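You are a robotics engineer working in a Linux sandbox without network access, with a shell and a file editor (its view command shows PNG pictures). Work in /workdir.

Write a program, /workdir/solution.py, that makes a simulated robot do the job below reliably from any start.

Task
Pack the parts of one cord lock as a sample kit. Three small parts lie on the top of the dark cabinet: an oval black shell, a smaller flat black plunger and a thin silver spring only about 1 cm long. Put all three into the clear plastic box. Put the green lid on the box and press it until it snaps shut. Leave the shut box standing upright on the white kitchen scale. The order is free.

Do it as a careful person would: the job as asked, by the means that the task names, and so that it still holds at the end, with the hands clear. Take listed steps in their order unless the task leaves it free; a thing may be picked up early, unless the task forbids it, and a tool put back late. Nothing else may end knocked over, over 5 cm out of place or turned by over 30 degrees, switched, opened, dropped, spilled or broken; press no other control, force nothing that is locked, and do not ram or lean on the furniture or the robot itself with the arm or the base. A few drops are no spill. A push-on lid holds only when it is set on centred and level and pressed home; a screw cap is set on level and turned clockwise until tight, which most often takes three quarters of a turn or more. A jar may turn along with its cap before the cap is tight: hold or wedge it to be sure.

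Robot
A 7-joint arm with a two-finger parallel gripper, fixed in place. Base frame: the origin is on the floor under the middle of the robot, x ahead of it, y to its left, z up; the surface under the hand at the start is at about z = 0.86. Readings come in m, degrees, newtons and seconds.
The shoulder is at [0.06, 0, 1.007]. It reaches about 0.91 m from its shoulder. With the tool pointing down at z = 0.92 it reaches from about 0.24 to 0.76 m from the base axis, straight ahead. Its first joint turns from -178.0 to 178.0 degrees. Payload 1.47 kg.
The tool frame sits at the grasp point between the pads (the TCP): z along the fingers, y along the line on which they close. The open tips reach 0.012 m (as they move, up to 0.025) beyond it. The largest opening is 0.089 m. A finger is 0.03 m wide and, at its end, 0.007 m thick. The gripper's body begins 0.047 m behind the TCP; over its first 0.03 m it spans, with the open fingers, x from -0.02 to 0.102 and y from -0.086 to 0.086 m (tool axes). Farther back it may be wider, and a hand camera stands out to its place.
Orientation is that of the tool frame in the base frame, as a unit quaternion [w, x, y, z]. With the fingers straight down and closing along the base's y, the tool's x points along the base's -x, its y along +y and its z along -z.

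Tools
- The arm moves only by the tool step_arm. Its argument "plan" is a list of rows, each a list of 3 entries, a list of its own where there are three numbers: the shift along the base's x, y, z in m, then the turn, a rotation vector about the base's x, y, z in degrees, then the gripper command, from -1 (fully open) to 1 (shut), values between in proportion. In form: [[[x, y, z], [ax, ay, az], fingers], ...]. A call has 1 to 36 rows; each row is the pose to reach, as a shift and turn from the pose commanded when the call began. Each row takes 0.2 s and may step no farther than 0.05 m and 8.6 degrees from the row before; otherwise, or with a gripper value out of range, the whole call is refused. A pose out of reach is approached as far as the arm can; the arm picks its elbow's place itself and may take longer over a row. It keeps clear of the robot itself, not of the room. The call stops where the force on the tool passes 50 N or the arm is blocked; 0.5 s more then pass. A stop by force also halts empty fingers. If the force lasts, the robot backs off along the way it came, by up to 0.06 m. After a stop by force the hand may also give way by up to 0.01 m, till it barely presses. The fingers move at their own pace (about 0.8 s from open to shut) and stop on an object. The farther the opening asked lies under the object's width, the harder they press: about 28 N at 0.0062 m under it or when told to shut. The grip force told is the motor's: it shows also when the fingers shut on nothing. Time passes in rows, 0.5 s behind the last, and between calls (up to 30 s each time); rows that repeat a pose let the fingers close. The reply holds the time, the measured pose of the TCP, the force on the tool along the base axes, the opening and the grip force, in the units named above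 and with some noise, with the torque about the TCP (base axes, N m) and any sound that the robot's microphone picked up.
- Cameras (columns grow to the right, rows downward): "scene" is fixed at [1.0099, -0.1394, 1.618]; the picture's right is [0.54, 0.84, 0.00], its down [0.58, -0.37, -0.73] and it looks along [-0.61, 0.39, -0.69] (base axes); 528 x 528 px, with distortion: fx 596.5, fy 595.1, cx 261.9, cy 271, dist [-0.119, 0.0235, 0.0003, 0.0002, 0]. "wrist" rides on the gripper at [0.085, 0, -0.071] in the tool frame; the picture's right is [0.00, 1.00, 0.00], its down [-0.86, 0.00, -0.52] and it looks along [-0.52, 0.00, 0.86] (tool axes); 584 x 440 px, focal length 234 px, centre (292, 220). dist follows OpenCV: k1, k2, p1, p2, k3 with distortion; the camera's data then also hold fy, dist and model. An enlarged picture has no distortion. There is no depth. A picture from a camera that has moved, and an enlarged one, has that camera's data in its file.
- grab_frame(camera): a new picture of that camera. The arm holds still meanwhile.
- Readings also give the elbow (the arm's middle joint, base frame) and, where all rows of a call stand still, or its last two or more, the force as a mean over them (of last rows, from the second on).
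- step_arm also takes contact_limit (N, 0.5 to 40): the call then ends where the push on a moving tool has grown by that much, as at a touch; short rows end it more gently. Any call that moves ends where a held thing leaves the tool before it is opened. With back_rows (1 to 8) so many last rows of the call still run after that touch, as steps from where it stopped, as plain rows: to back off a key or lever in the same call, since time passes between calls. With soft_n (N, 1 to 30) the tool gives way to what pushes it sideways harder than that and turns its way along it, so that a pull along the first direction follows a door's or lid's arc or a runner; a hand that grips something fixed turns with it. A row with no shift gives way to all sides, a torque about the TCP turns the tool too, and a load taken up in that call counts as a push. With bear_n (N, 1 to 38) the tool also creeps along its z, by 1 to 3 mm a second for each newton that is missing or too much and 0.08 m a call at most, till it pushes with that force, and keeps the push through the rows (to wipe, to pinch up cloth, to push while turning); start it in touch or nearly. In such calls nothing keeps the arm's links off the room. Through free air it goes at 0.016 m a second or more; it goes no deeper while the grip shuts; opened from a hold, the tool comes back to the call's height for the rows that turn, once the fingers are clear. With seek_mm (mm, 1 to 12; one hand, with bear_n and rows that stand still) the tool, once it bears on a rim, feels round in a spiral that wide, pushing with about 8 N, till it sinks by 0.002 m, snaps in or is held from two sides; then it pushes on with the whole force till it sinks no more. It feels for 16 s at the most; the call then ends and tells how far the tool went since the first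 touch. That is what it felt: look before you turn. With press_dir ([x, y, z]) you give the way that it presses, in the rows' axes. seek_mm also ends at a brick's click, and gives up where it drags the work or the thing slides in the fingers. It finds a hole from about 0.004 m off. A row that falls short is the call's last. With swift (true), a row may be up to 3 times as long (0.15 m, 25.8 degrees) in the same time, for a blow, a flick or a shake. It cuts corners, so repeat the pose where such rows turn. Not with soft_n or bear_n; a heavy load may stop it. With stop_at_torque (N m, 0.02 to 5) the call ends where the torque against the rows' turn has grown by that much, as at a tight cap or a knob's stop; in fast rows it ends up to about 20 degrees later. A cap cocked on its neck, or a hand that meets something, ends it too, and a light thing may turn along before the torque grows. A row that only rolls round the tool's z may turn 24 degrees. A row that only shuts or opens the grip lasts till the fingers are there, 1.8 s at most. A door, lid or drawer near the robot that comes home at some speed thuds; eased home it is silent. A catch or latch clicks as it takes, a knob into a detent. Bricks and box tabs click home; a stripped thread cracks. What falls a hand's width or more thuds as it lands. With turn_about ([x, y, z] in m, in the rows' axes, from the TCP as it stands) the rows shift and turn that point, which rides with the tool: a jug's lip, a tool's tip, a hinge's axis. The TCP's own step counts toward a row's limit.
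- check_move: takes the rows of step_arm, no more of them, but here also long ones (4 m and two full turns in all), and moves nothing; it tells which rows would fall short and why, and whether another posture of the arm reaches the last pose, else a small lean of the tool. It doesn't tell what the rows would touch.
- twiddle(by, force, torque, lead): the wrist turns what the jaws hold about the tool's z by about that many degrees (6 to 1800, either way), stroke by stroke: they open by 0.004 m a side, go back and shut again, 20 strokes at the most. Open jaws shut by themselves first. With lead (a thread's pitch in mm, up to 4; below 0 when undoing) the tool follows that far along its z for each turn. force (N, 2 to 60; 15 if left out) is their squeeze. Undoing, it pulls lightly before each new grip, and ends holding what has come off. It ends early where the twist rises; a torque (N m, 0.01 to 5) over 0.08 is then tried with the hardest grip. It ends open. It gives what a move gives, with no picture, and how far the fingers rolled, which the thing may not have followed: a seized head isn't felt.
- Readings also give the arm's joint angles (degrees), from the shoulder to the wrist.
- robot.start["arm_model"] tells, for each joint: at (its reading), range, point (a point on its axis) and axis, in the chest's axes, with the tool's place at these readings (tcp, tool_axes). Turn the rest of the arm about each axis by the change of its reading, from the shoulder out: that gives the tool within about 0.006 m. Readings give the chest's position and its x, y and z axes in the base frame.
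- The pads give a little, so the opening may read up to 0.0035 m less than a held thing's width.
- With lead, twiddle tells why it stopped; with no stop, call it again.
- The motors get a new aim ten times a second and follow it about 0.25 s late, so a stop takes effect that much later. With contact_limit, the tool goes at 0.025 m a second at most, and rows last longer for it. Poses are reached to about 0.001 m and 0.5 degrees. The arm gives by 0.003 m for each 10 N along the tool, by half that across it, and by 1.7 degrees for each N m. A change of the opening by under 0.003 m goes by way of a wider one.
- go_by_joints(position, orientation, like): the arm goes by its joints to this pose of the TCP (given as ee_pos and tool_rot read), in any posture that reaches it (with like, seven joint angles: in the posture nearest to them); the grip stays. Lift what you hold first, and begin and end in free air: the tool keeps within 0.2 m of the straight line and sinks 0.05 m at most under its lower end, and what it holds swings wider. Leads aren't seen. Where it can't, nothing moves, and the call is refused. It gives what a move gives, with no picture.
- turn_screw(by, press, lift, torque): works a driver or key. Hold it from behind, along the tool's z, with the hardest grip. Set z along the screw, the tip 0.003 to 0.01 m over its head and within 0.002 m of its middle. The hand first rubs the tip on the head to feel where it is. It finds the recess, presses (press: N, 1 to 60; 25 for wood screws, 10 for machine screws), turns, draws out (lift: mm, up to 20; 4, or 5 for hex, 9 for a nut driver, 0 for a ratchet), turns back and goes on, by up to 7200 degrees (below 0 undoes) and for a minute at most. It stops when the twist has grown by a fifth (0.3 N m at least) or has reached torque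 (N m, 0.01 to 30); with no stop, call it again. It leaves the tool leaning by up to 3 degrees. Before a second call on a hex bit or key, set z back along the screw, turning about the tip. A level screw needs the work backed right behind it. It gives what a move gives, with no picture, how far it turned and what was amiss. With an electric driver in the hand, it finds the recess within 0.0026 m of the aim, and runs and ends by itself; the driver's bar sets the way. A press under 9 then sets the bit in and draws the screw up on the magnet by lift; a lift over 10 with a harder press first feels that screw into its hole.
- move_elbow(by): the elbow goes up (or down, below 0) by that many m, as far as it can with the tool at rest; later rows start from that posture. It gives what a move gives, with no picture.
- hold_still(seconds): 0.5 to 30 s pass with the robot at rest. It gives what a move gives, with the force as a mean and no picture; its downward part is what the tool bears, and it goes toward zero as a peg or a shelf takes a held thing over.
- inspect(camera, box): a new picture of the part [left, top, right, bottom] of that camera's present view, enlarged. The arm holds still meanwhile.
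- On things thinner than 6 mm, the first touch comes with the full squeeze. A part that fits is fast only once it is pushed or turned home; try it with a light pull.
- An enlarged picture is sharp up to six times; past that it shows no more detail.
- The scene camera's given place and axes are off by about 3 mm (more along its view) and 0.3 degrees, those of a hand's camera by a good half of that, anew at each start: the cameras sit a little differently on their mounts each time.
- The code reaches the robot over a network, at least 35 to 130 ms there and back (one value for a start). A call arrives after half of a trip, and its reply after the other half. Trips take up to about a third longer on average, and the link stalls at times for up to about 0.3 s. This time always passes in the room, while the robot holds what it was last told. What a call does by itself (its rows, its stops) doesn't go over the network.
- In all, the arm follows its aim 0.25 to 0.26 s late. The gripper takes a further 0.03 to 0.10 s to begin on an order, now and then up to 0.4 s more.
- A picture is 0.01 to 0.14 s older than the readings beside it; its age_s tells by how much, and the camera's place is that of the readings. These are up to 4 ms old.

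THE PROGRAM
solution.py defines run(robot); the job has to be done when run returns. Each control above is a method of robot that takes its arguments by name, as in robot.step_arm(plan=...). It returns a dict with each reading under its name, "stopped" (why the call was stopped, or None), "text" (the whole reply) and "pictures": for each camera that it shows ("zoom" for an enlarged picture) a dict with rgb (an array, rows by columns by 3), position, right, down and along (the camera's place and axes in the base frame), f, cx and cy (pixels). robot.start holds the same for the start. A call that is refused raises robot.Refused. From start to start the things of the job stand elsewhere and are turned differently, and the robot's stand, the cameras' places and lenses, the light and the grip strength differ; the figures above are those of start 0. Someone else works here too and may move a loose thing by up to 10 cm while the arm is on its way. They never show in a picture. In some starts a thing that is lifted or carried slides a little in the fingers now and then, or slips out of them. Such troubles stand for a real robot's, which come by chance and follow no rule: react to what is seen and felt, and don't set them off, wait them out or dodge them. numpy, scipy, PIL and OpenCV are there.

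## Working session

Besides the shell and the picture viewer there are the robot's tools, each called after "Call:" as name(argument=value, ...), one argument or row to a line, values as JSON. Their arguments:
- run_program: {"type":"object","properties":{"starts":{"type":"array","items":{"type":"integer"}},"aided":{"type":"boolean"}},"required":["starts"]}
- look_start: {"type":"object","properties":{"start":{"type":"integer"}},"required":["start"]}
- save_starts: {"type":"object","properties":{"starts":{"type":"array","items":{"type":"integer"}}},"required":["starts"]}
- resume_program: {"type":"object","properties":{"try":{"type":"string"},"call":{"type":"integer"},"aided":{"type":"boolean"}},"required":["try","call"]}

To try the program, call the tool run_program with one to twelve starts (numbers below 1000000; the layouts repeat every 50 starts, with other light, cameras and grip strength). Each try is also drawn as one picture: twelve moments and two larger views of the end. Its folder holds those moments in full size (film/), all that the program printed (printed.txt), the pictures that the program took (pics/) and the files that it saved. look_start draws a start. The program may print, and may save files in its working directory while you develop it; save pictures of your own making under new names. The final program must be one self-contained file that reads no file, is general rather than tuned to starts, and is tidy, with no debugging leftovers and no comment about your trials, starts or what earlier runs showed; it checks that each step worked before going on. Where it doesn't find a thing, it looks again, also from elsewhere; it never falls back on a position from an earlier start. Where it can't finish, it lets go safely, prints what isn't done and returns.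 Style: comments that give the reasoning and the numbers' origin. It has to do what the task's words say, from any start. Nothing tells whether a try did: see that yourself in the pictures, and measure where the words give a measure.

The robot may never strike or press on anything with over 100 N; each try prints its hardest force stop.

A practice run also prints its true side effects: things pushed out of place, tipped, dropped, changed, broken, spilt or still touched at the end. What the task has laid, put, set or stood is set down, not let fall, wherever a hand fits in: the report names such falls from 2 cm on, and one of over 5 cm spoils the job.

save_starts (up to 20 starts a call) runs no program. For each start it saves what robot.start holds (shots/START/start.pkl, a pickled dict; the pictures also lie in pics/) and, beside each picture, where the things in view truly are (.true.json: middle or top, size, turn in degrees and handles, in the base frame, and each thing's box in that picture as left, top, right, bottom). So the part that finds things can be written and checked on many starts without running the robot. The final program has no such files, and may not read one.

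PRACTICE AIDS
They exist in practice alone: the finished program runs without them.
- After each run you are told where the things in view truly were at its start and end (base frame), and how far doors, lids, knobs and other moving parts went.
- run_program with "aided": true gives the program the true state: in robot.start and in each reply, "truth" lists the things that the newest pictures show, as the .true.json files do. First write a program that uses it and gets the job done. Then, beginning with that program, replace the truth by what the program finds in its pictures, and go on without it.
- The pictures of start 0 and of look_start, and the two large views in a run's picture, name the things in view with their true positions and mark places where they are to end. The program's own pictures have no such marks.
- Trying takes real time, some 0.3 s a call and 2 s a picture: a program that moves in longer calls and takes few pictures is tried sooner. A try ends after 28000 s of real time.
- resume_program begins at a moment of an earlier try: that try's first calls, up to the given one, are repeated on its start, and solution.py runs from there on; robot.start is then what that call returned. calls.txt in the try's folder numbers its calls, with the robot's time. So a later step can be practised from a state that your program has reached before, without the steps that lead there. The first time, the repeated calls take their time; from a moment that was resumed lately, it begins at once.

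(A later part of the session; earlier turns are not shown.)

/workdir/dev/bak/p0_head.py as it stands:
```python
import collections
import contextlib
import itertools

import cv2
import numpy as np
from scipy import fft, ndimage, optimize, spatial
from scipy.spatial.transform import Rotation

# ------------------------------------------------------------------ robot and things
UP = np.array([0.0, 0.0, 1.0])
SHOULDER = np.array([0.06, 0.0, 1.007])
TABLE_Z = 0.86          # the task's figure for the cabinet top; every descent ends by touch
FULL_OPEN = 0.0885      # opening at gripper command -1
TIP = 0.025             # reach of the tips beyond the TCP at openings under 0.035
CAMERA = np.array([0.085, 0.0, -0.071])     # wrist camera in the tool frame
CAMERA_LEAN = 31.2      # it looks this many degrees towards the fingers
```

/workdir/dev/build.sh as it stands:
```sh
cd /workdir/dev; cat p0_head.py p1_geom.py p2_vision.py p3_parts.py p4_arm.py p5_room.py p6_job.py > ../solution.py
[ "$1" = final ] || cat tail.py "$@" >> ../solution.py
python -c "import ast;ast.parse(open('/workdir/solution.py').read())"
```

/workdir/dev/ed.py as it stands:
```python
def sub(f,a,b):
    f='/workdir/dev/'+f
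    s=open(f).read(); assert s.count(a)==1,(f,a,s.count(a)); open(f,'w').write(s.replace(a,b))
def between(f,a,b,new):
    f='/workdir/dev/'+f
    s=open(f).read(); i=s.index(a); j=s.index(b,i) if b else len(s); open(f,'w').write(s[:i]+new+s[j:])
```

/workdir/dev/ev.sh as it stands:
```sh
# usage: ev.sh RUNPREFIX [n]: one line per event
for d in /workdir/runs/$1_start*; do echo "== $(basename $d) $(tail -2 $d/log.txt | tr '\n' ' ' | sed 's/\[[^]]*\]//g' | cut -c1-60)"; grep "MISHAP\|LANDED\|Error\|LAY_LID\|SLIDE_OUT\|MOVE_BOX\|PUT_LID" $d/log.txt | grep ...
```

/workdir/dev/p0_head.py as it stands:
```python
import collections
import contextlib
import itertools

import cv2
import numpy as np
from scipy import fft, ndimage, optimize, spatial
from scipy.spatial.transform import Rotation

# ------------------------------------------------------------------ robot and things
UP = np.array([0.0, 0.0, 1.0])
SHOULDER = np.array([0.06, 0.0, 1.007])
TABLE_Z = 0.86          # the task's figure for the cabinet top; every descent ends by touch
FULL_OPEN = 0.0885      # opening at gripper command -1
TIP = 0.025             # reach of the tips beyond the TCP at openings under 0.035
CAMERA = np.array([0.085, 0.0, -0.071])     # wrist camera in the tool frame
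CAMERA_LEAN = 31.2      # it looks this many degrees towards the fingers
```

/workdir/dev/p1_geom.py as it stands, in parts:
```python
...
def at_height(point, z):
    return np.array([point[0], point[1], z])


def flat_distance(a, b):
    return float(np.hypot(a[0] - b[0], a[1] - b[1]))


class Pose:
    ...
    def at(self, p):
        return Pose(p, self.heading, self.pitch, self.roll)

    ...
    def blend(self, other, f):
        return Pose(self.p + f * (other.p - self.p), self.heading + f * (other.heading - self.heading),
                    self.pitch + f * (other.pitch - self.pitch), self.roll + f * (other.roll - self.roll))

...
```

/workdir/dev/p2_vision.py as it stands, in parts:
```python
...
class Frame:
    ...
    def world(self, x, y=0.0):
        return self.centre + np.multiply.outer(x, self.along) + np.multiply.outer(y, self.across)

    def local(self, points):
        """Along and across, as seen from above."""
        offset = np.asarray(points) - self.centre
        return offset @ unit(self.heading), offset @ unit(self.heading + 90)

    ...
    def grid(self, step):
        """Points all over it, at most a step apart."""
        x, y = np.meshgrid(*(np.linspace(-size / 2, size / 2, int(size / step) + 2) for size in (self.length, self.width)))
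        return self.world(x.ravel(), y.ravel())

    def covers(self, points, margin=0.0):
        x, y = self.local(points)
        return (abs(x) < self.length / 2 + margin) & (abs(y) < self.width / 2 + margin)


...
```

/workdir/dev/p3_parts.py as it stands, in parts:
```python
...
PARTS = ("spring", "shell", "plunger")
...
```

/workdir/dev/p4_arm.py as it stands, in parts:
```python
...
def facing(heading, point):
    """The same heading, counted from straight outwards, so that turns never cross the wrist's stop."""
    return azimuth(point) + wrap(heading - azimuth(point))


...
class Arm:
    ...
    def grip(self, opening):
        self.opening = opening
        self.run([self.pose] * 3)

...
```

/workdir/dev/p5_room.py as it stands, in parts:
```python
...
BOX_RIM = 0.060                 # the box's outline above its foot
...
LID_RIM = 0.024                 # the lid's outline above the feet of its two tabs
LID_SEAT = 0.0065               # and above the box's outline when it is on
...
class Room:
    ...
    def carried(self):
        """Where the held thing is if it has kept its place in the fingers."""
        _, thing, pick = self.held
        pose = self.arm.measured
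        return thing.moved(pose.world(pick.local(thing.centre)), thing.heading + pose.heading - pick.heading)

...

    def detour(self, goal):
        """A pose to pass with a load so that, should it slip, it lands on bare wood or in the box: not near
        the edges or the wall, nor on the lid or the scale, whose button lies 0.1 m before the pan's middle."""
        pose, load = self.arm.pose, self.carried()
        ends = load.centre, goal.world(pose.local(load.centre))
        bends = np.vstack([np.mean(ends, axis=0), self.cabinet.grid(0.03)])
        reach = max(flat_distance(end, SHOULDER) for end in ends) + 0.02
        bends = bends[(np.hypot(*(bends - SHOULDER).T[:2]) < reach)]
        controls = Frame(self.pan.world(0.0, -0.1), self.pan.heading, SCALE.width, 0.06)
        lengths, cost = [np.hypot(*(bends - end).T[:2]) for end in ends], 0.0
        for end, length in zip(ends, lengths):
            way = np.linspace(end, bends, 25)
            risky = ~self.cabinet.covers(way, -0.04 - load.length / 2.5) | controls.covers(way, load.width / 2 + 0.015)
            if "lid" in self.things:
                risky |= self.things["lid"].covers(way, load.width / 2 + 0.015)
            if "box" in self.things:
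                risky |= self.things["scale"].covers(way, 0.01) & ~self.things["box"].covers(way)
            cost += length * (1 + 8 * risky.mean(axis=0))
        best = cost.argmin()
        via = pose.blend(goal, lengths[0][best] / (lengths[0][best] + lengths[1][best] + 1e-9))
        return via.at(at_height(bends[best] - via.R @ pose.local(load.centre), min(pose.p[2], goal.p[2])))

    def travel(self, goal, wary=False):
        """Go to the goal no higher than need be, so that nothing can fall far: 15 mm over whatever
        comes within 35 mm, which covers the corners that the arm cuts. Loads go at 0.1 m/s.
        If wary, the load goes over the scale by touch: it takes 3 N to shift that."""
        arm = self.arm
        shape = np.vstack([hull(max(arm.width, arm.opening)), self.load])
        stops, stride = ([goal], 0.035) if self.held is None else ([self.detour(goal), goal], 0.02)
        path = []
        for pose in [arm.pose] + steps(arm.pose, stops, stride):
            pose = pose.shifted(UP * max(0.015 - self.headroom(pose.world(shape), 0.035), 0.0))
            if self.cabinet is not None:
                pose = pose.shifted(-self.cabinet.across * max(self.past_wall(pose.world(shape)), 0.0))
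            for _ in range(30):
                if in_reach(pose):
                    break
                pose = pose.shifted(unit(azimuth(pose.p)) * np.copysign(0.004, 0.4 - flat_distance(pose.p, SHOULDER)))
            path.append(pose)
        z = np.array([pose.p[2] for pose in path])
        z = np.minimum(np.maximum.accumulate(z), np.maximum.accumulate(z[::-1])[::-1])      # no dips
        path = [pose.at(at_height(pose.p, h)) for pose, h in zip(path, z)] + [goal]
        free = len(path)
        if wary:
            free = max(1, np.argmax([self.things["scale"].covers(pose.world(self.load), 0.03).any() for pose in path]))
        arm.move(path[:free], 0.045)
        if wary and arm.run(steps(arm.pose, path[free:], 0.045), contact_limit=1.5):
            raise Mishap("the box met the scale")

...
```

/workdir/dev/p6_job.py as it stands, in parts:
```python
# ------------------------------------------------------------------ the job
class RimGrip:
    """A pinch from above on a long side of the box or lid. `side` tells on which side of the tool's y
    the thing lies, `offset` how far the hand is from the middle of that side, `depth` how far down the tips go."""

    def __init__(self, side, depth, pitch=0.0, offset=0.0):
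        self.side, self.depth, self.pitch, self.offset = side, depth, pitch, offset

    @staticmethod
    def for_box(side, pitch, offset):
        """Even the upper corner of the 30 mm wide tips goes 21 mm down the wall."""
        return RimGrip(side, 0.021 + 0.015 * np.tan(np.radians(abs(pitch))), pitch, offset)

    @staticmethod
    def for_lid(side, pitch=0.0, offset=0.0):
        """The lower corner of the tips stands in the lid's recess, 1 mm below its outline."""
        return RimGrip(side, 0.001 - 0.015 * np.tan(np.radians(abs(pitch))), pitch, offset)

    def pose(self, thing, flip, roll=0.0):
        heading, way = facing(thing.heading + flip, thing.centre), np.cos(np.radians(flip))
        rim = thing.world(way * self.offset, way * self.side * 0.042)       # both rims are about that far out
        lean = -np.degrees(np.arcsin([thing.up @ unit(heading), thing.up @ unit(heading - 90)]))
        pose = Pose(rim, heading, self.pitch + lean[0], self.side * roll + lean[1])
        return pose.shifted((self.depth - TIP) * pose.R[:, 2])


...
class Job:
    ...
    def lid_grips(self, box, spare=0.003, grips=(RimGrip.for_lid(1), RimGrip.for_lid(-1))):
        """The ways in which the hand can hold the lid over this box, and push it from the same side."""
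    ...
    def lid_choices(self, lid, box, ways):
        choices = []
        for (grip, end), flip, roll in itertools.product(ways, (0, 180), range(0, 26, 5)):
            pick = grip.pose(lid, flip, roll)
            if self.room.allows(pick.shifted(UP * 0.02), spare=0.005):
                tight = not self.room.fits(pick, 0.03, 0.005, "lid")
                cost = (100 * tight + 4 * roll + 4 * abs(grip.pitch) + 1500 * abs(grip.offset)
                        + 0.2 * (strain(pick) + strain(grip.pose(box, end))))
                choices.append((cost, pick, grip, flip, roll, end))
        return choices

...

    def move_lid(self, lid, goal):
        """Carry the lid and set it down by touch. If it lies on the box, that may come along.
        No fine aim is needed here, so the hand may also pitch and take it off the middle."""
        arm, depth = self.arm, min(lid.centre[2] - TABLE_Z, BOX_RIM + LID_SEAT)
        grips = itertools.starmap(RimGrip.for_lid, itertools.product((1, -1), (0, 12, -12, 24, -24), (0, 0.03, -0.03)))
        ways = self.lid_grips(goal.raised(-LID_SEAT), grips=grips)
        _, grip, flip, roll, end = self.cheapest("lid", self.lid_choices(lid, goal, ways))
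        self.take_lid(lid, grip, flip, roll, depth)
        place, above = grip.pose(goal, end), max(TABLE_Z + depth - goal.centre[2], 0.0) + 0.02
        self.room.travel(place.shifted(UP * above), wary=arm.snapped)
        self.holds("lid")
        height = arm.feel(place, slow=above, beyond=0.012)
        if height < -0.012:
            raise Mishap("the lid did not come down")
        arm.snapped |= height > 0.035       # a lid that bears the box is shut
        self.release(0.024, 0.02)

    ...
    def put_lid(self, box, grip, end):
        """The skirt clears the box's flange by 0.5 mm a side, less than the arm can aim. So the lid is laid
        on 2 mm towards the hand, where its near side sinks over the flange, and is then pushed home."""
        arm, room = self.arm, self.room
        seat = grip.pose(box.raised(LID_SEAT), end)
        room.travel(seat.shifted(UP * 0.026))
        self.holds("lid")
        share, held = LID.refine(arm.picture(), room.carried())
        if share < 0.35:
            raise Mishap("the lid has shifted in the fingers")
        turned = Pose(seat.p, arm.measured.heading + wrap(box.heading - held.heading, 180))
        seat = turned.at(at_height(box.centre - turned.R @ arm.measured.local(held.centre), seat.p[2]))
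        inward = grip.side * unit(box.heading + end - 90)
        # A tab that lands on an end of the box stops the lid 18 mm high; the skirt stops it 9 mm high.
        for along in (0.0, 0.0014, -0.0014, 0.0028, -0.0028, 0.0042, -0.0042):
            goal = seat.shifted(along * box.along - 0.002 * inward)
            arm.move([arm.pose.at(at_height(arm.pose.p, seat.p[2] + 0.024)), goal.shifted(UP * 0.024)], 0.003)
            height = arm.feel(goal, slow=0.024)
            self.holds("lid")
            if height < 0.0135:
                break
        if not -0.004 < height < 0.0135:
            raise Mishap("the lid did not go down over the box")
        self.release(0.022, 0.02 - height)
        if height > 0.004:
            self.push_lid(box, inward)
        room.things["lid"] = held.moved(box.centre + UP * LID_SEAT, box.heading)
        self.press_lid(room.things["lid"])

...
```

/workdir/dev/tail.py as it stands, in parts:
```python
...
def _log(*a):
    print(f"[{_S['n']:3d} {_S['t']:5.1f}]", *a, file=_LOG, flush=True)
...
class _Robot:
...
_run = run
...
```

```bash
cd /workdir/dev && python - <<'EOF'
from ed import *
between('p5_room.py','    def detour(','    def travel(','''    def detour(self, goal):
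        """Two poses to pass with a load so that, should it slip, it lands on bare wood, away from the edges.
        It comes over the scale from one side, clear of the button, and has done its turning by then."""
        pose, load, scale = self.arm.pose, self.carried(), self.things["scale"]
        grasp = pose.local(load.centre)
        start, end = load.centre, goal.world(grasp)
        entries = [end]
        if scale.covers(end) and not scale.covers(start, 0.02):
            entries = self.pan.world(np.array([1, -1]) * (scale.width + load.length + 0.02) / 2, self.pan.local(end)[1])
        bends = self.cabinet.grid(0.03)
        bends = bends[np.hypot(*(bends - SHOULDER).T[:2]) < max(flat_distance(p, SHOULDER) for p in (start, end)) + 0.02]

        def cost(a, b):     # a risky metre counts nine
            way = np.linspace(a, b, 25)
            risky = ~self.cabinet.covers(way, -0.04 - 0.4 * load.length)
            for name in {"scale", "lid"} & self.things.keys():
                risky |= self.things[name].covers(way, 0.01 + 0.4 * load.length)
            return np.hypot(*(b - a).T[:2]) * (1 + 8 * risky.mean(axis=0))

        costs = np.array([cost(start[None], bends) + cost(entry[None], bends) + cost(entry, end) for entry in entries])
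        side, best = np.unravel_index(costs.argmin(), costs.shape)
        bend, entry = bends[best], entries[side]
        share = flat_distance(start, bend) / (flat_distance(start, bend) + flat_distance(bend, entry) + 1e-9)
        return [turned.at(at_height(point - turned.R @ grasp, min(pose.p[2], goal.p[2])))
                for point, turned in ((bend, pose.blend(goal, share)), (entry, goal))]

''')
sub('p5_room.py','([self.detour(goal), goal], 0.02)','([*self.detour(goal), goal], 0.02)')
sub('p5_room.py','''        bends = self.cabinet.grid(0.03)
''','''        bends = np.vstack([start, self.cabinet.grid(0.03)])
''')
between('p6_job.py','class RimGrip:','        lean = ','''class RimGrip:
    """A pinch from above on a long side, or an end, of the box or lid. `side` tells on which side of the tool's y
    the thing lies, `offset` how far the hand is from the middle of that side, `depth` how far down the tips go."""

    def __init__(self, side, depth, pitch, offset, at_end=False):
        self.side, self.depth, self.pitch, self.offset, self.at_end = side, depth, pitch, offset, at_end

    @staticmethod
    def for_box(side, pitch, offset):
        """Even the upper corner of the 30 mm wide tips goes 21 mm down the wall."""
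        return RimGrip(side, 0.021 + 0.015 * np.tan(np.radians(abs(pitch))), pitch, offset)

    @staticmethod
    def for_lid(side, pitch=0.0, offset=0.0, at_end=False):
        """The lower corner of the tips stands in the lid's recess, 1 mm below its outline."""
        return RimGrip(side, 0.001 - 0.015 * np.tan(np.radians(abs(pitch))), pitch, offset, at_end)

    def pose(self, thing, flip, roll=0.0):
        turn = flip + 90 * self.at_end
        heading = facing(thing.heading + turn, thing.centre)
        out = 0.078 if self.at_end else 0.042       # the rims of both are about that far from the middle
        place = complex(self.offset, self.side * out) * np.exp(1j * np.radians(turn))
        rim = thing.world(place.real, place.imag)
''')
sub('p6_job.py','''                cost = (100 * tight + 4 * roll + 4 * abs(grip.pitch) + 1500 * abs(grip.offset)
''','''                cost = (200 * tight + 4 * roll + 4 * abs(grip.pitch) + 1500 * abs(grip.offset) + 50 * grip.at_end
''')
between('p6_job.py','    def move_lid(','        ways = self.lid_grips(goal','''    def move_lid(self, lid, goal):
        """Carry the lid and set it down by touch. If it lies level on the box, that may come along.
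        No fine aim is needed here, so the hand may also pitch, and take it off the middle or by an end."""
        arm = self.arm
        depth = BOX_RIM + LID_SEAT if lid.tilt < 6 and lid.centre[2] > TABLE_Z + BOX_RIM else LID_RIM
        grips = [RimGrip.for_lid(side, pitch, *where) for side in (1, -1) for pitch in (0, 12, -12, 24, -24)
                 for where in ((0.0, False), (0.03, False), (-0.03, False), (0.0, True))]
''')
sub('p6_job.py','''            if height < 0.0135:
                break
        if not -0.004 < height < 0.0135:''','''            if height < 0.015:
                break
        if not -0.004 < height < 0.015:''')
EOF
grep -n "way, 25\|linspace(a, b" p5_room.py; cat > x_droplid.py <<'EOF'
DROPS = {'lid': 3}; RANGE = {'lid': (0.02, 0.16)}
Job.contents = lambda j, b: set(PARTS)
EOF
bash build.sh x_drop.py x_droplid.py
```

```text
86:            way = np.linspace(a, b, 25)
```

Call:
run_program(
  starts=[13],
  aided=true,
)

```text
start 13: the program ran to its end; ended at 302 s after 143 calls; force stops 0; side effects: none; picture: runs/047_start13/film.png
truly, at the start (base frame, m): cord lock shell middle [0.425, 0.395, 0.863], turned -112.0 degrees; spare lidded box middle [0.605, 0.382, 0.89], turned -118.0 degrees; cord lock plunger middle [0.194, 0.331, 0.862], turned 135.0 degrees; kitchen scale pan top [0.339, 0.662, 0.878], turned -45.0 degrees; kitchen scale tare button middle [0.304, 0.55, 0.879], slid to -0.0 (shut 0.0, open 0.002)
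truly, at the end (base frame, m): cord lock shell middle [0.425, 0.395, 0.863], turned -112.0 degrees; spare lidded box middle [0.333, 0.664, 0.908], turned -44.0 degrees; cord lock plunger middle [0.194, 0.331, 0.862], turned 135.0 degrees; lid middle [0.333, 0.664, 0.939], turned -44.0 degrees; kitchen scale tare button middle [0.304, 0.55, 0.879], slid to -0.0 (shut 0.0, open 0.002); kitchen scale middle [0.326, 0.65, 0.869], turned -45.0 degrees
truly, parts that move: kitchen scale tare button slides from 0 (shut) to 2 (open) mm: -0 at the start, -0 to -0 on the way, -0 at the end; left cabinet drawer slides from 0 (shut) to 320 (open) mm: 0 at the start, 0 to 0 on the way, 0 at the end; middle cabinet drawer slides from 0 (shut) to 320 (open) mm: 0 at the start, 0 to 0 on the way, 0 at the end; right cabinet drawer slides from 0 (shut) to 320 (open) mm: 0 at the start, 0 to 0 on the way, 0 at the end
Done: the three parts are in the shut box, which stands on the scale.
```

```bash
cd /workdir && bash dev/ev.sh 047; cd dev; cat > x_droplid.py <<'EOF'
DROPS = {'lid': 3, 'box': 2}; RANGE = {'lid': (0.02, 0.16), 'box': (0.03, 0.17)}
Job.contents = lambda j, b: set(PARTS)
EOF
bash build.sh x_drop.py x_droplid.py
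```

```text
== 047_start13  PRINT Done: the three parts are in the shut box, which stan
11 MOVE_BOX ; 33 PUT_LID ; 36 LANDED lid [0.463, 0.528, 0.878] yaw 100.0 tilt 0 from pan [179. -7.]; 60 LANDED lid [0.36, 0.612, 0.943] yaw 136.0 tilt 10 from pan [ 47. -20.]; 67 LAY_LID_ASIDE ; 70 ! the inner finger did not come down on the lid; 79 ! the fingers do not hold the lid; 92 LANDED lid [0.4, 0.533, 0.882] yaw -154.0 tilt 9 from pan [131. -47.]; 131 PUT_LID ; 139 ! the lid does not lie where it was put; (+4 repeats)
```

Call:
run_program(
  starts=[3,19,20,22,24,26,27,28,29,30,31,32],
  aided=true,
)

```text
start 3: the program ran to its end; ended at 349 s after 170 calls; force stops 0; side effects: none; picture: runs/048_start3/film.png
truly, at the start (base frame, m): cord lock shell middle [0.428, 0.394, 0.863], turned 27.0 degrees; spare lidded box middle [0.633, 0.252, 0.89], turned 107.0 degrees; cord lock plunger middle [0.54, 0.348, 0.862], turned -131.0 degrees; kitchen scale pan top [0.439, 0.562, 0.878], turned -45.0 degrees; lid middle [0.441, 0.125, 0.878], turned 45.0 degrees; mug middle [0.786, -0.053, 0.907], turned 45.0 degrees; middle cabinet drawer middle [0.497, 0.186, 0.735], slid to 0.0 (shut 0.0, open 0.32)
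truly, at the end (base frame, m): cord lock shell middle [0.428, 0.394, 0.863], turned 27.0 degrees; cord lock plunger middle [0.542, 0.343, 0.862], turned -133.0 degrees; lid middle [0.429, 0.554, 0.939], turned 135.0 degrees; kitchen scale tare button middle [0.405, 0.45, 0.879], slid to -0.0 (shut 0.0, open 0.002); kitchen scale middle [0.427, 0.549, 0.869], turned -45.0 degrees
truly, parts that move: middle cabinet drawer slides from 0 (shut) to 320 (open) mm: 0 at the start, 0 to 0 on the way, 0 at the end; kitchen scale tare button slides from 0 (shut) to 2 (open) mm: -0 at the start, -0 to -0 on the way, -0 at the end
Done: the three parts are in the shut box, which stands on the scale.

start 19: the program ran to its end; ended at 589 s after 259 calls; force stops 0; side effects: none; picture: runs/048_start19/film.png
truly, at the start (base frame, m): cord lock shell middle [0.466, -0.008, 0.863], turned -127.0 degrees; spare lidded box middle [0.695, -0.089, 0.89], turned -42.0 degrees; cord lock plunger middle [0.334, 0.342, 0.862], turned -23.0 degrees; kitchen scale pan top [0.658, 0.32, 0.878], turned -90.0 degrees; mug middle [0.468, -0.36, 0.907], turned 0.0 degrees; lid middle [0.35, 0.01, 0.878], turned 0.0 degrees; flask cup middle [0.68, -0.33, 1.092], turned 0.0 degrees; vacuum flask middle [0.68, -0.33, 0.986], turned 0.0 degrees; right cabinet drawer middle [0.432, -0.264, 0.735], slid to 0.0 (shut 0.0, open 0.32)
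truly, at the end (base frame, m): 
truly, parts that move: right cabinet drawer slides from 0 (shut) to 320 (open) mm: 0 at the start, 0 to 0 on the way, 0 at the end; kitchen scale tare button slides from 0 (shut) to 2 (open) mm: -0 at the start, -0 to -0 on the way, -0 at the end; left cabinet drawer slides from 0 (shut) to 320 (open) mm: 0 at the start, 0 to 0 on the way, 0 at the end; middle cabinet drawer slides from 0 (shut) to 320 (open) mm: 0 at the start, 0 to 0 on the way, 0 at the end
Not done: the lid is not shut.

start 20: the program ran to its end; ended at 296 s after 147 calls; force stops 0; side effects: none; picture: runs/048_start20/film.png
truly, at the start (base frame, m): cord lock shell middle [0.409, 0.385, 0.863], turned 73.0 degrees; spare lidded box middle [0.564, 0.428, 0.89], turned 108.0 degrees; cord lock plunger middle [0.275, 0.203, 0.862], turned -152.0 degrees; kitchen scale pan top [0.32, 0.54, 0.878], turned 0.0 degrees; kitchen scale middle [0.32, 0.522, 0.869], turned 0.0 degrees; kitchen scale tare button middle [0.375, 0.436, 0.879], slid to -0.0 (shut 0.0, open 0.002)
truly, at the end (base frame, m): cord lock shell middle [0.409, 0.385, 0.863], turned 73.0 degrees; spare lidded box middle [0.319, 0.524, 0.908], turned 180.0 degrees; cord lock plunger middle [0.275, 0.203, 0.862], turned -152.0 degrees; lid middle [0.319, 0.524, 0.939], turned 0.0 degrees; kitchen scale tare button middle [0.375, 0.436, 0.879], slid to -0.0 (shut 0.0, open 0.002); kitchen scale middle [0.32, 0.522, 0.869], turned 0.0 degrees
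truly, parts that move: kitchen scale tare button slides from 0 (shut) to 2 (open) mm: -0 at the start, -0 to -0 on the way, -0 at the end
Done: the three parts are in the shut box, which stands on the scale.

start 22: the program ran to its end; ended at 294 s after 153 calls; force stops 0; side effects: none; picture: runs/048_start22/film.png
truly, at the start (base frame, m): cord lock shell middle [0.727, 0.456, 0.863], turned -6.0 degrees; spare lidded box middle [0.583, 0.61, 0.89], turned 58.0 degrees; cord lock plunger middle [0.411, 0.246, 0.862], turned 28.0 degrees; kitchen scale pan top [0.398, 0.558, 0.878], turned 0.0 degrees
truly, at the end (base frame, m): cord lock shell middle [0.727, 0.456, 0.863], turned -6.0 degrees; spare lidded box middle [0.403, 0.541, 0.908], turned 0.0 degrees; cord lock plunger middle [0.411, 0.246, 0.862], turned 28.0 degrees; lid middle [0.403, 0.541, 0.939], turned -180.0 degrees; kitchen scale tare button middle [0.453, 0.454, 0.879], slid to -0.0 (shut 0.0, open 0.002); kitchen scale middle [0.398, 0.54, 0.869], turned 0.0 degrees
truly, parts that move: kitchen scale tare button slides from 0 (shut) to 2 (open) mm: -0 at the start, -0 to -0 on the way, -0 at the end; middle cabinet drawer slides from 0 (shut) to 320 (open) mm: 0 at the start, 0 to 0 on the way, 0 at the end; right cabinet drawer slides from 0 (shut) to 320 (open) mm: 0 at the start, 0 to 0 on the way, 0 at the end; left cabinet drawer slides from 0 (shut) to 320 (open) mm: 0 at the start, 0 to 0 on the way, 0 at the end
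Done: the three parts are in the shut box, which stands on the scale.

start 24: the program ran to its end; ended at 413 s after 236 calls; force stops 0; side effects: none; picture: runs/048_start24/film.png
truly, at the start (base frame, m): cord lock shell middle [0.238, 0.544, 0.863], turned 98.0 degrees; spare lidded box middle [0.687, 0.358, 0.89], turned -155.0 degrees; cord lock plunger middle [0.202, 0.287, 0.862], turned -179.0 degrees; kitchen scale pan top [0.39, 0.612, 0.878], turned -45.0 degrees; kitchen scale tare button middle [0.355, 0.499, 0.879], slid to -0.0 (shut 0.0, open 0.002); lid middle [0.391, 0.175, 0.878], turned 45.0 degrees; kitchen scale middle [0.377, 0.599, 0.869], turned -45.0 degrees
truly, at the end (base frame, m): cord lock shell middle [0.238, 0.544, 0.863], turned 98.0 degrees; spare lidded box middle [0.377, 0.595, 0.908], turned 135.0 degrees; cord lock plunger middle [0.202, 0.287, 0.862], turned -179.0 degrees; kitchen scale pan top [0.39, 0.612, 0.878], turned -45.0 degrees; lid middle [0.464, 0.468, 0.926], turned 132.0 degrees; kitchen scale tare button middle [0.355, 0.499, 0.879], slid to -0.0 (shut 0.0, open 0.002)
truly, parts that move: kitchen scale tare button slides from 0 (shut) to 2 (open) mm: -0 at the start, -0 to -0 on the way, -0 at the end; middle cabinet drawer slides from 0 (shut) to 320 (open) mm: 0 at the start, 0 to 0 on the way, 0 at the end; right cabinet drawer slides from 0 (shut) to 320 (open) mm: 0 at the start, 0 to 0 on the way, 0 at the end
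Not done: the lid is not shut.

start 26: the program ran to its end; ended at 395 s after 209 calls; force stops 0; side effects: none; picture: runs/048_start26/film.png
truly, at the start (base frame, m): cord lock shell middle [0.293, 0.364, 0.863], turned 21.0 degrees; spare lidded box middle [0.587, 0.558, 0.89], turned -94.0 degrees; cord lock plunger middle [0.356, 0.338, 0.862], turned -77.0 degrees; kitchen scale pan top [0.289, 0.558, 0.878], turned 0.0 degrees; lid middle [0.599, 0.25, 0.878], turned 90.0 degrees
truly, at the end (base frame, m): cord lock shell middle [0.293, 0.364, 0.863], turned 21.0 degrees; spare lidded box middle [0.28, 0.543, 0.908], turned -173.0 degrees; cord lock plunger middle [0.356, 0.338, 0.862], turned -77.0 degrees; lid middle [0.28, 0.543, 0.939], turned 7.0 degrees; kitchen scale tare button middle [0.344, 0.454, 0.879], slid to -0.0 (shut 0.0, open 0.002); kitchen scale middle [0.289, 0.54, 0.869], turned 0.0 degrees
truly, parts that move: kitchen scale tare button slides from 0 (shut) to 2 (open) mm: -0 at the start, -0 to -0 on the way, -0 at the end; left cabinet drawer slides from 0 (shut) to 320 (open) mm: 0 at the start, 0 to 0 on the way, 0 at the end; middle cabinet drawer slides from 0 (shut) to 320 (open) mm: 0 at the start, 0 to 0 on the way, 0 at the end
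Done: the three parts are in the shut box, which stands on the scale.

start 27: the program ran to its end; ended at 284 s after 147 calls; force stops 0; side effects: none; picture: runs/048_start27/film.png
truly, at the start (base frame, m): cord lock shell middle [0.506, 0.232, 0.863], turned -139.0 degrees; spare lidded box middle [0.407, 0.337, 0.89], turned -178.0 degrees; cord lock plunger middle [0.394, 0.224, 0.862], turned -80.0 degrees; kitchen scale pan top [0.27, 0.558, 0.878], turned 0.0 degrees; kitchen scale tare button middle [0.325, 0.454, 0.879], slid to -0.0 (shut 0.0, open 0.002); kitchen scale middle [0.27, 0.54, 0.869], turned 0.0 degrees; lid middle [0.58, 0.25, 0.878], turned 90.0 degrees; left cabinet drawer middle [0.376, 0.332, 0.735], slid to 0.0 (shut 0.0, open 0.32)
truly, at the end (base frame, m): cord lock shell middle [0.506, 0.232, 0.863], turned -139.0 degrees; spare lidded box middle [0.271, 0.543, 0.908], turned -179.0 degrees; cord lock plunger middle [0.394, 0.224, 0.862], turned -80.0 degrees; lid middle [0.271, 0.543, 0.937], turned 1.0 degrees; kitchen scale tare button middle [0.325, 0.454, 0.879], slid to -0.0 (shut 0.0, open 0.002); kitchen scale middle [0.27, 0.54, 0.869], turned 0.0 degrees
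truly, parts that move: kitchen scale tare button slides from 0 (shut) to 2 (open) mm: -0 at the start, -0 to -0 on the way, -0 at the end; left cabinet drawer slides from 0 (shut) to 320 (open) mm: 0 at the start, 0 to 0 on the way, 0 at the end; middle cabinet drawer slides from 0 (shut) to 320 (open) mm: 0 at the start, 0 to 0 on the way, 0 at the end
Done: the three parts are in the shut box, which stands on the scale.

start 28: the program ran to its end; ended at 386 s after 199 calls; force stops 0; side effects: none; picture: runs/048_start28/film.png
truly, at the start (base frame, m): cord lock shell middle [0.487, 0.275, 0.863], turned 18.0 degrees; spare lidded box middle [0.572, 0.509, 0.89], turned -136.0 degrees; cord lock plunger middle [0.253, 0.282, 0.862], turned -15.0 degrees; kitchen scale pan top [0.269, 0.508, 0.878], turned 0.0 degrees; kitchen scale tare button middle [0.324, 0.404, 0.879], slid to -0.0 (shut 0.0, open 0.002); kitchen scale middle [0.269, 0.49, 0.869], turned 0.0 degrees; lid middle [0.579, 0.2, 0.878], turned 90.0 degrees
truly, at the end (base frame, m): cord lock shell middle [0.487, 0.275, 0.863], turned 18.0 degrees; cord lock plunger middle [0.253, 0.282, 0.862], turned -15.0 degrees; lid middle [0.27, 0.488, 0.939], turned -179.0 degrees; kitchen scale tare button middle [0.324, 0.404, 0.879], slid to -0.0 (shut 0.0, open 0.002); kitchen scale middle [0.269, 0.49, 0.869], turned 0.0 degrees
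truly, parts that move: kitchen scale tare button slides from 0 (shut) to 2 (open) mm: -0 at the start, -0 to -0 on the way, -0 at the end; middle cabinet drawer slides from 0 (shut) to 320 (open) mm: 0 at the start, 0 to 0 on the way, 0 at the end
Done: the three parts are in the shut box, which stands on the scale.

start 29: the program ran to its end; ended at 438 s after 211 calls; force stops 0; side effects: none; picture: runs/048_start29/film.png
truly, at the start (base frame, m): cord lock shell middle [0.431, 0.142, 0.863], turned -86.0 degrees; spare lidded box middle [0.641, 0.152, 0.89], turned -51.0 degrees; cord lock plunger middle [0.351, 0.262, 0.862], turned 100.0 degrees; kitchen scale pan top [0.479, 0.522, 0.878], turned -45.0 degrees; lid middle [0.48, 0.085, 0.878], turned 45.0 degrees
truly, at the end (base frame, m): cord lock shell middle [0.431, 0.142, 0.863], turned -86.0 degrees; spare lidded box middle [0.465, 0.508, 0.908], turned -50.0 degrees; cord lock plunger middle [0.351, 0.262, 0.862], turned 100.0 degrees; lid middle [0.465, 0.508, 0.937], turned -51.0 degrees; kitchen scale tare button middle [0.444, 0.41, 0.879], slid to -0.0 (shut 0.0, open 0.002); kitchen scale middle [0.466, 0.51, 0.869], turned -45.0 degrees; left cabinet drawer middle [0.289, 0.393, 0.735], slid to 0.0 (shut 0.0, open 0.32)
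truly, parts that move: kitchen scale tare button slides from 0 (shut) to 2 (open) mm: -0 at the start, -0 to -0 on the way, -0 at the end; left cabinet drawer slides from 0 (shut) to 320 (open) mm: 0 at the start, 0 to 0 on the way, 0 at the end; right cabinet drawer slides from 0 (shut) to 320 (open) mm: 0 at the start, 0 to 0 on the way, 0 at the end; middle cabinet drawer slides from 0 (shut) to 320 (open) mm: 0 at the start, 0 to 0 on the way, 0 at the end
Done: the three parts are in the shut box, which stands on the scale.

start 30: the program ran to its end; ended at 316 s after 157 calls; force stops 0; side effects: none; picture: runs/048_start30/film.png
truly, at the start (base frame, m): cord lock shell middle [0.662, 0.361, 0.863], turned -155.0 degrees; spare lidded box middle [0.504, 0.56, 0.89], turned -42.0 degrees; cord lock plunger middle [0.285, 0.399, 0.862], turned -24.0 degrees; kitchen scale pan top [0.27, 0.589, 0.878], turned 0.0 degrees; kitchen scale tare button middle [0.325, 0.485, 0.879], slid to -0.0 (shut 0.0, open 0.002); kitchen scale middle [0.27, 0.571, 0.869], turned 0.0 degrees
truly, at the end (base frame, m): cord lock shell middle [0.662, 0.361, 0.863], turned -155.0 degrees; spare lidded box middle [0.265, 0.581, 0.908], turned -176.0 degrees; cord lock plunger middle [0.285, 0.399, 0.862], turned -24.0 degrees; kitchen scale pan top [0.27, 0.589, 0.878], turned 0.0 degrees; lid middle [0.265, 0.581, 0.937], turned 4.0 degrees; kitchen scale tare button middle [0.325, 0.485, 0.879], slid to -0.0 (shut 0.0, open 0.002); kitchen scale middle [0.27, 0.571, 0.869], turned 0.0 degrees
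truly, parts that move: kitchen scale tare button slides from 0 (shut) to 2 (open) mm: -0 at the start, -0 to -0 on the way, -0 at the end; left cabinet drawer slides from 0 (shut) to 320 (open) mm: 0 at the start, 0 to 0 on the way, 0 at the end; middle cabinet drawer slides from 0 (shut) to 320 (open) mm: 0 at the start, 0 to 0 on the way, 0 at the end
Done: the three parts are in the shut box, which stands on the scale.

start 31: the program ran to its end; ended at 634 s after 286 calls; force stops 0; side effects: none; picture: runs/048_start31/film.png
truly, at the start (base frame, m): cord lock shell middle [0.308, 0.234, 0.863], turned 43.0 degrees; spare lidded box middle [0.658, 0.223, 0.89], turned 77.0 degrees; cord lock plunger middle [0.224, 0.489, 0.862], turned 82.0 degrees; kitchen scale pan top [0.469, 0.532, 0.878], turned -45.0 degrees; lid middle [0.47, 0.095, 0.878], turned 45.0 degrees
truly, at the end (base frame, m): cord lock shell middle [0.308, 0.234, 0.863], turned 43.0 degrees; spare lidded box middle [0.448, 0.521, 0.908], turned 140.0 degrees; cord lock plunger middle [0.224, 0.489, 0.862], turned 82.0 degrees; kitchen scale pan top [0.468, 0.533, 0.878], turned -45.0 degrees; lid middle [0.577, 0.323, 0.868], turned 139.0 degrees; kitchen scale tare button middle [0.433, 0.421, 0.879], slid to -0.0 (shut 0.0, open 0.002); kitchen scale middle [0.456, 0.52, 0.869], turned -45.0 degrees; middle cabinet drawer middle [0.497, 0.186, 0.735], slid to 0.0 (shut 0.0, open 0.32); left cabinet drawer middle [0.289, 0.393, 0.735], slid to 0.0 (shut 0.0, open 0.32); vacuum flask middle [0.926, 0.106, 0.986], turned 45.0 degrees; flask cup middle [0.926, 0.106, 1.092], turned 45.0 degrees; right cabinet drawer middle [0.705, -0.022, 0.735], slid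 to 0.0 (shut 0.0, open 0.32)
truly, parts that move: kitchen scale tare button slides from 0 (shut) to 2 (open) mm: -0 at the start, -0 to -0 on the way, -0 at the end; left cabinet drawer slides from 0 (shut) to 320 (open) mm: 0 at the start, 0 to 0 on the way, 0 at the end; middle cabinet drawer slides from 0 (shut) to 320 (open) mm: 0 at the start, 0 to 0 on the way, 0 at the end; right cabinet drawer slides from 0 (shut) to 320 (open) mm: 0 at the start, 0 to 0 on the way, 0 at the end
Not done: the lid is not shut.

start 32: the program ran to its end; ended at 434 s after 215 calls; force stops 0; side effects: none; picture: runs/048_start32/film.png
truly, at the start (base frame, m): cord lock shell middle [0.54, 0.159, 0.863], turned 18.0 degrees; spare lidded box middle [0.61, 0.454, 0.89], turned -160.0 degrees; cord lock plunger middle [0.596, 0.32, 0.862], turned -87.0 degrees; kitchen scale pan top [0.397, 0.508, 0.878], turned 0.0 degrees; kitchen scale tare button middle [0.452, 0.404, 0.879], slid to -0.0 (shut 0.0, open 0.002)
truly, at the end (base frame, m): cord lock shell middle [0.54, 0.159, 0.863], turned 18.0 degrees; spare lidded box middle [0.388, 0.5, 0.908], turned -177.0 degrees; cord lock plunger middle [0.596, 0.32, 0.862], turned -87.0 degrees; kitchen scale pan top [0.397, 0.508, 0.878], turned 0.0 degrees; lid middle [0.387, 0.49, 0.947], turned -178.0 degrees; kitchen scale middle [0.397, 0.49, 0.869], turned 0.0 degrees; kitchen scale tare button middle [0.452, 0.404, 0.879], slid to -0.0 (shut 0.0, open 0.002)
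truly, parts that move: kitchen scale tare button slides from 0 (shut) to 2 (open) mm: -0 at the start, -0 to -0 on the way, -0 at the end; middle cabinet drawer slides from 0 (shut) to 320 (open) mm: 0 at the start, 0 to 0 on the way, 0 at the end; right cabinet drawer slides from 0 (shut) to 320 (open) mm: 0 at the start, 0 to 0 on the way, 0 at the end
Not done: the lid is not shut.
```

```bash
cd /workdir && sed -i 's/s\/MISHAP\/!\/;/s\/MISHAP\/!\/; s\/LANDED \\([a-z]*\\) \\[[^]]*\\] yaw [^ ]*\/v\\1\/; s\/from pan \/\/; s\/the inner finger did not come down on the lid\/inner\/; s\/the fingers do not hold the\/nohold\/; s\/LAY_LID_ASIDE\/ASIDE\/; s\/the held thing left the tool\/slip\/;/' dev/ev.sh && bash dev/ev.sh 048 640
```

```text
== 048_start19  PRINT Not done: the lid is not shut.  END real 534 
11 MOVE_BOX ; 20 vbox tilt 0 [185. -68.]; 38 vbox tilt 13 [ 99. -35.]; 67 PUT_LID ; 70 vlid tilt 180 [ 191. -125.]; 95 ! nohold lid; 143 PUT_LID ; 147 vlid tilt 174 [161. -37.]; 155 ASIDE ; 158 ! inner; 174 ! nohold lid; 181 ! inner; 198 ! nohold lid; 205 ! inner; 228 ! nohold lid; 241 vlid tilt 180 [194. -57.]; 257 ! inner; (+16 repeats)
== 048_start20  PRINT Done: the three parts are in the shut box, which stan
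11 MOVE_BOX ; 20 vbox tilt 0 [192. -51.]; 36 vbox tilt 0 [182. -54.]; 63 PUT_LID ; 66 vlid tilt 0 [ 287. -247.]; 95 vlid tilt 26 [136. -32.]; 104 ASIDE ; 113 vlid tilt 0 [170. -97.]; 132 PUT_LID ; (+3 repeats)
== 048_start22  PRINT Done: the three parts are in the shut box, which stan
11 MOVE_BOX ; 20 vbox tilt 0 [ 81. -19.]; 38 vbox tilt 0 [ 73. -35.]; 65 PUT_LID ; 68 vlid tilt 0 [ 296. -243.]; 97 vlid tilt 28 [126. -40.]; 106 ASIDE ; 115 vlid tilt 0 [ 210. -156.]; 134 PUT_LID ; (+3 repeats)
== 048_start24  PRINT Not done: the lid is not shut.  END real 457 
11 MOVE_BOX ; 20 vbox tilt 0 [187. -55.]; 46 vbox tilt 0 [182. -98.]; 74 PUT_LID ; 77 vlid tilt 61 [151. -49.]; 106 ! the lid was not found; (+8 repeats)
== 048_start26  PRINT Done: the three parts are in the shut box, which stan
11 MOVE_BOX ; 20 vbox tilt 0 [184. -13.]; 36 vbox tilt 14 [ 91. -33.]; 45 ! the box has been moved; 125 PUT_LID ; 128 vlid tilt 0 [ 277. -226.]; 157 vlid tilt 7 [120. -67.]; 166 ASIDE ; 175 vlid tilt 0 [ 203. -138.]; 194 PUT_LID ; (+12 repeats)
== 048_start27  PRINT Done: the three parts are in the shut box, which stan
11 MOVE_BOX ; 20 vbox tilt 0 [ 74. -32.]; 38 vbox tilt 0 [ 65. -45.]; 65 PUT_LID ; 68 vlid tilt 29 [114. -19.]; 85 ASIDE ; 94 vlid tilt 0 [ 214. -126.]; 113 PUT_LID ; 116 vlid tilt 0 [205. -87.]; (+3 repeats)
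== 048_start28  PRINT Done: the three parts are in the shut box, which stan
11 MOVE_BOX ; 20 vbox tilt 0 [ 53. -26.]; 38 vbox tilt 0 [ 51. -39.]; 65 PUT_LID ; 68 vlid tilt 27 [129. -25.]; 91 ! the scale was not found; 105 ASIDE ; 114 vlid tilt 0 [ 194. -130.]; 133 PUT_LID ; 136 vlid tilt 8 [ 67. -18.]; 143 ASIDE ; 146 ! inner; 178 PUT_LID ; 186 ! the lid does not lie where it was put; 190 ASIDE ; 195 ! the lid has snapped shut at the touch; (+3 repeats)
== 048_start29  PRINT Done: the three parts are in the shut box, which stan
11 MOVE_BOX ; 17 ! row 7: slip; 23 ! the box has been moved; 37 vbox tilt 13 [ 99. -35.]; 49 ! the box has been moved; 62 vbox tilt 12 [104. -43.]; 69 ! the box has been moved; 110 PUT_LID ; 113 vlid tilt 29 [117. -35.]; 130 ASIDE ; 139 vlid tilt 0 [174. -78.]; 158 PUT_LID ; 162 vlid tilt 12 [ 67. -21.]; 170 ASIDE ; 195 PUT_LID ; (+6 repeats)
== 048_start3  PRINT Done: the three parts are in the shut box, which stan
11 MOVE_BOX ; 20 vbox tilt 7 [150. -59.]; 40 vbox tilt 0 [ 45. -31.]; 69 PUT_LID ; 72 vlid tilt 28 [114. -23.]; 89 ASIDE ; 99 vlid tilt 0 [ 239. -125.]; 119 PUT_LID ; 123 vlid tilt 6 [168. -19.]; 131 ASIDE ; 155 PUT_LID ; (+2 repeats)
== 048_start30  PRINT Done: the three parts are in the shut box, which stan
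11 MOVE_BOX ; 20 vbox tilt 0 [ 56. -26.]; 39 vbox tilt 0 [ 58. -34.]; 66 PUT_LID ; 69 vlid tilt 28 [122. -20.]; 86 ASIDE ; 95 vlid tilt 9 [ 87. -96.]; 111 vlid tilt 9 [ 111. -123.]; 142 PUT_LID ; (+4 repeats)
== 048_start31  PRINT Not done: the lid is not shut.  END real 564 
11 MOVE_BOX ; 20 vbox tilt 9 [133. -46.]; 38 vbox tilt 10 [128. -29.]; 66 PUT_LID ; 69 vlid tilt 0 [ 235. -104.]; 98 vlid tilt 28 [109. -20.]; 105 ASIDE ; 114 vlid tilt 0 [205. -83.]; 133 PUT_LID ; 134 ! row 19: slip; 151 ! row 18: slip; 168 ! nohold lid; 216 PUT_LID ; 225 ! the lid does not lie where it was put; 229 ASIDE ; 234 ! nohold lid; (+11 repeats)
== 048_start32  PRINT Not done: the lid is not shut.  END real 407 
11 MOVE_BOX ; 20 vbox tilt 0 [186. -67.]; 36 vbox tilt 0 [ 51. -30.]; 65 PUT_LID ; 68 vlid tilt 9 [ 86. -96.]; 85 ASIDE ; 94 vlid tilt 0 [ 172. -174.]; 113 PUT_LID ; 116 vlid tilt 180 [ 173. -126.]; 134 ! nohold lid; 150 PUT_LID ; 158 ASIDE ; (+12 repeats)
```

```bash
cd /workdir/dev; cat > x_droppart.py <<'EOF'
DROPS = {'spring': 2, 'shell': 2, 'plunger': 2}; RANGE = {k: (0.03, 0.2) for k in PARTS}
class _End(Exception): pass
def _end(j, b): raise _End
Job.fetch_lid = _end
_run2 = run
def run(robot):
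    try: _run(_Robot(robot))
    except _End: _log('PRINT Packed'); _log('END')
    except Exception: _log(traceback.format_exc())
EOF
bash build.sh x_drop.py x_droppart.py
```

```text
(no output)
```

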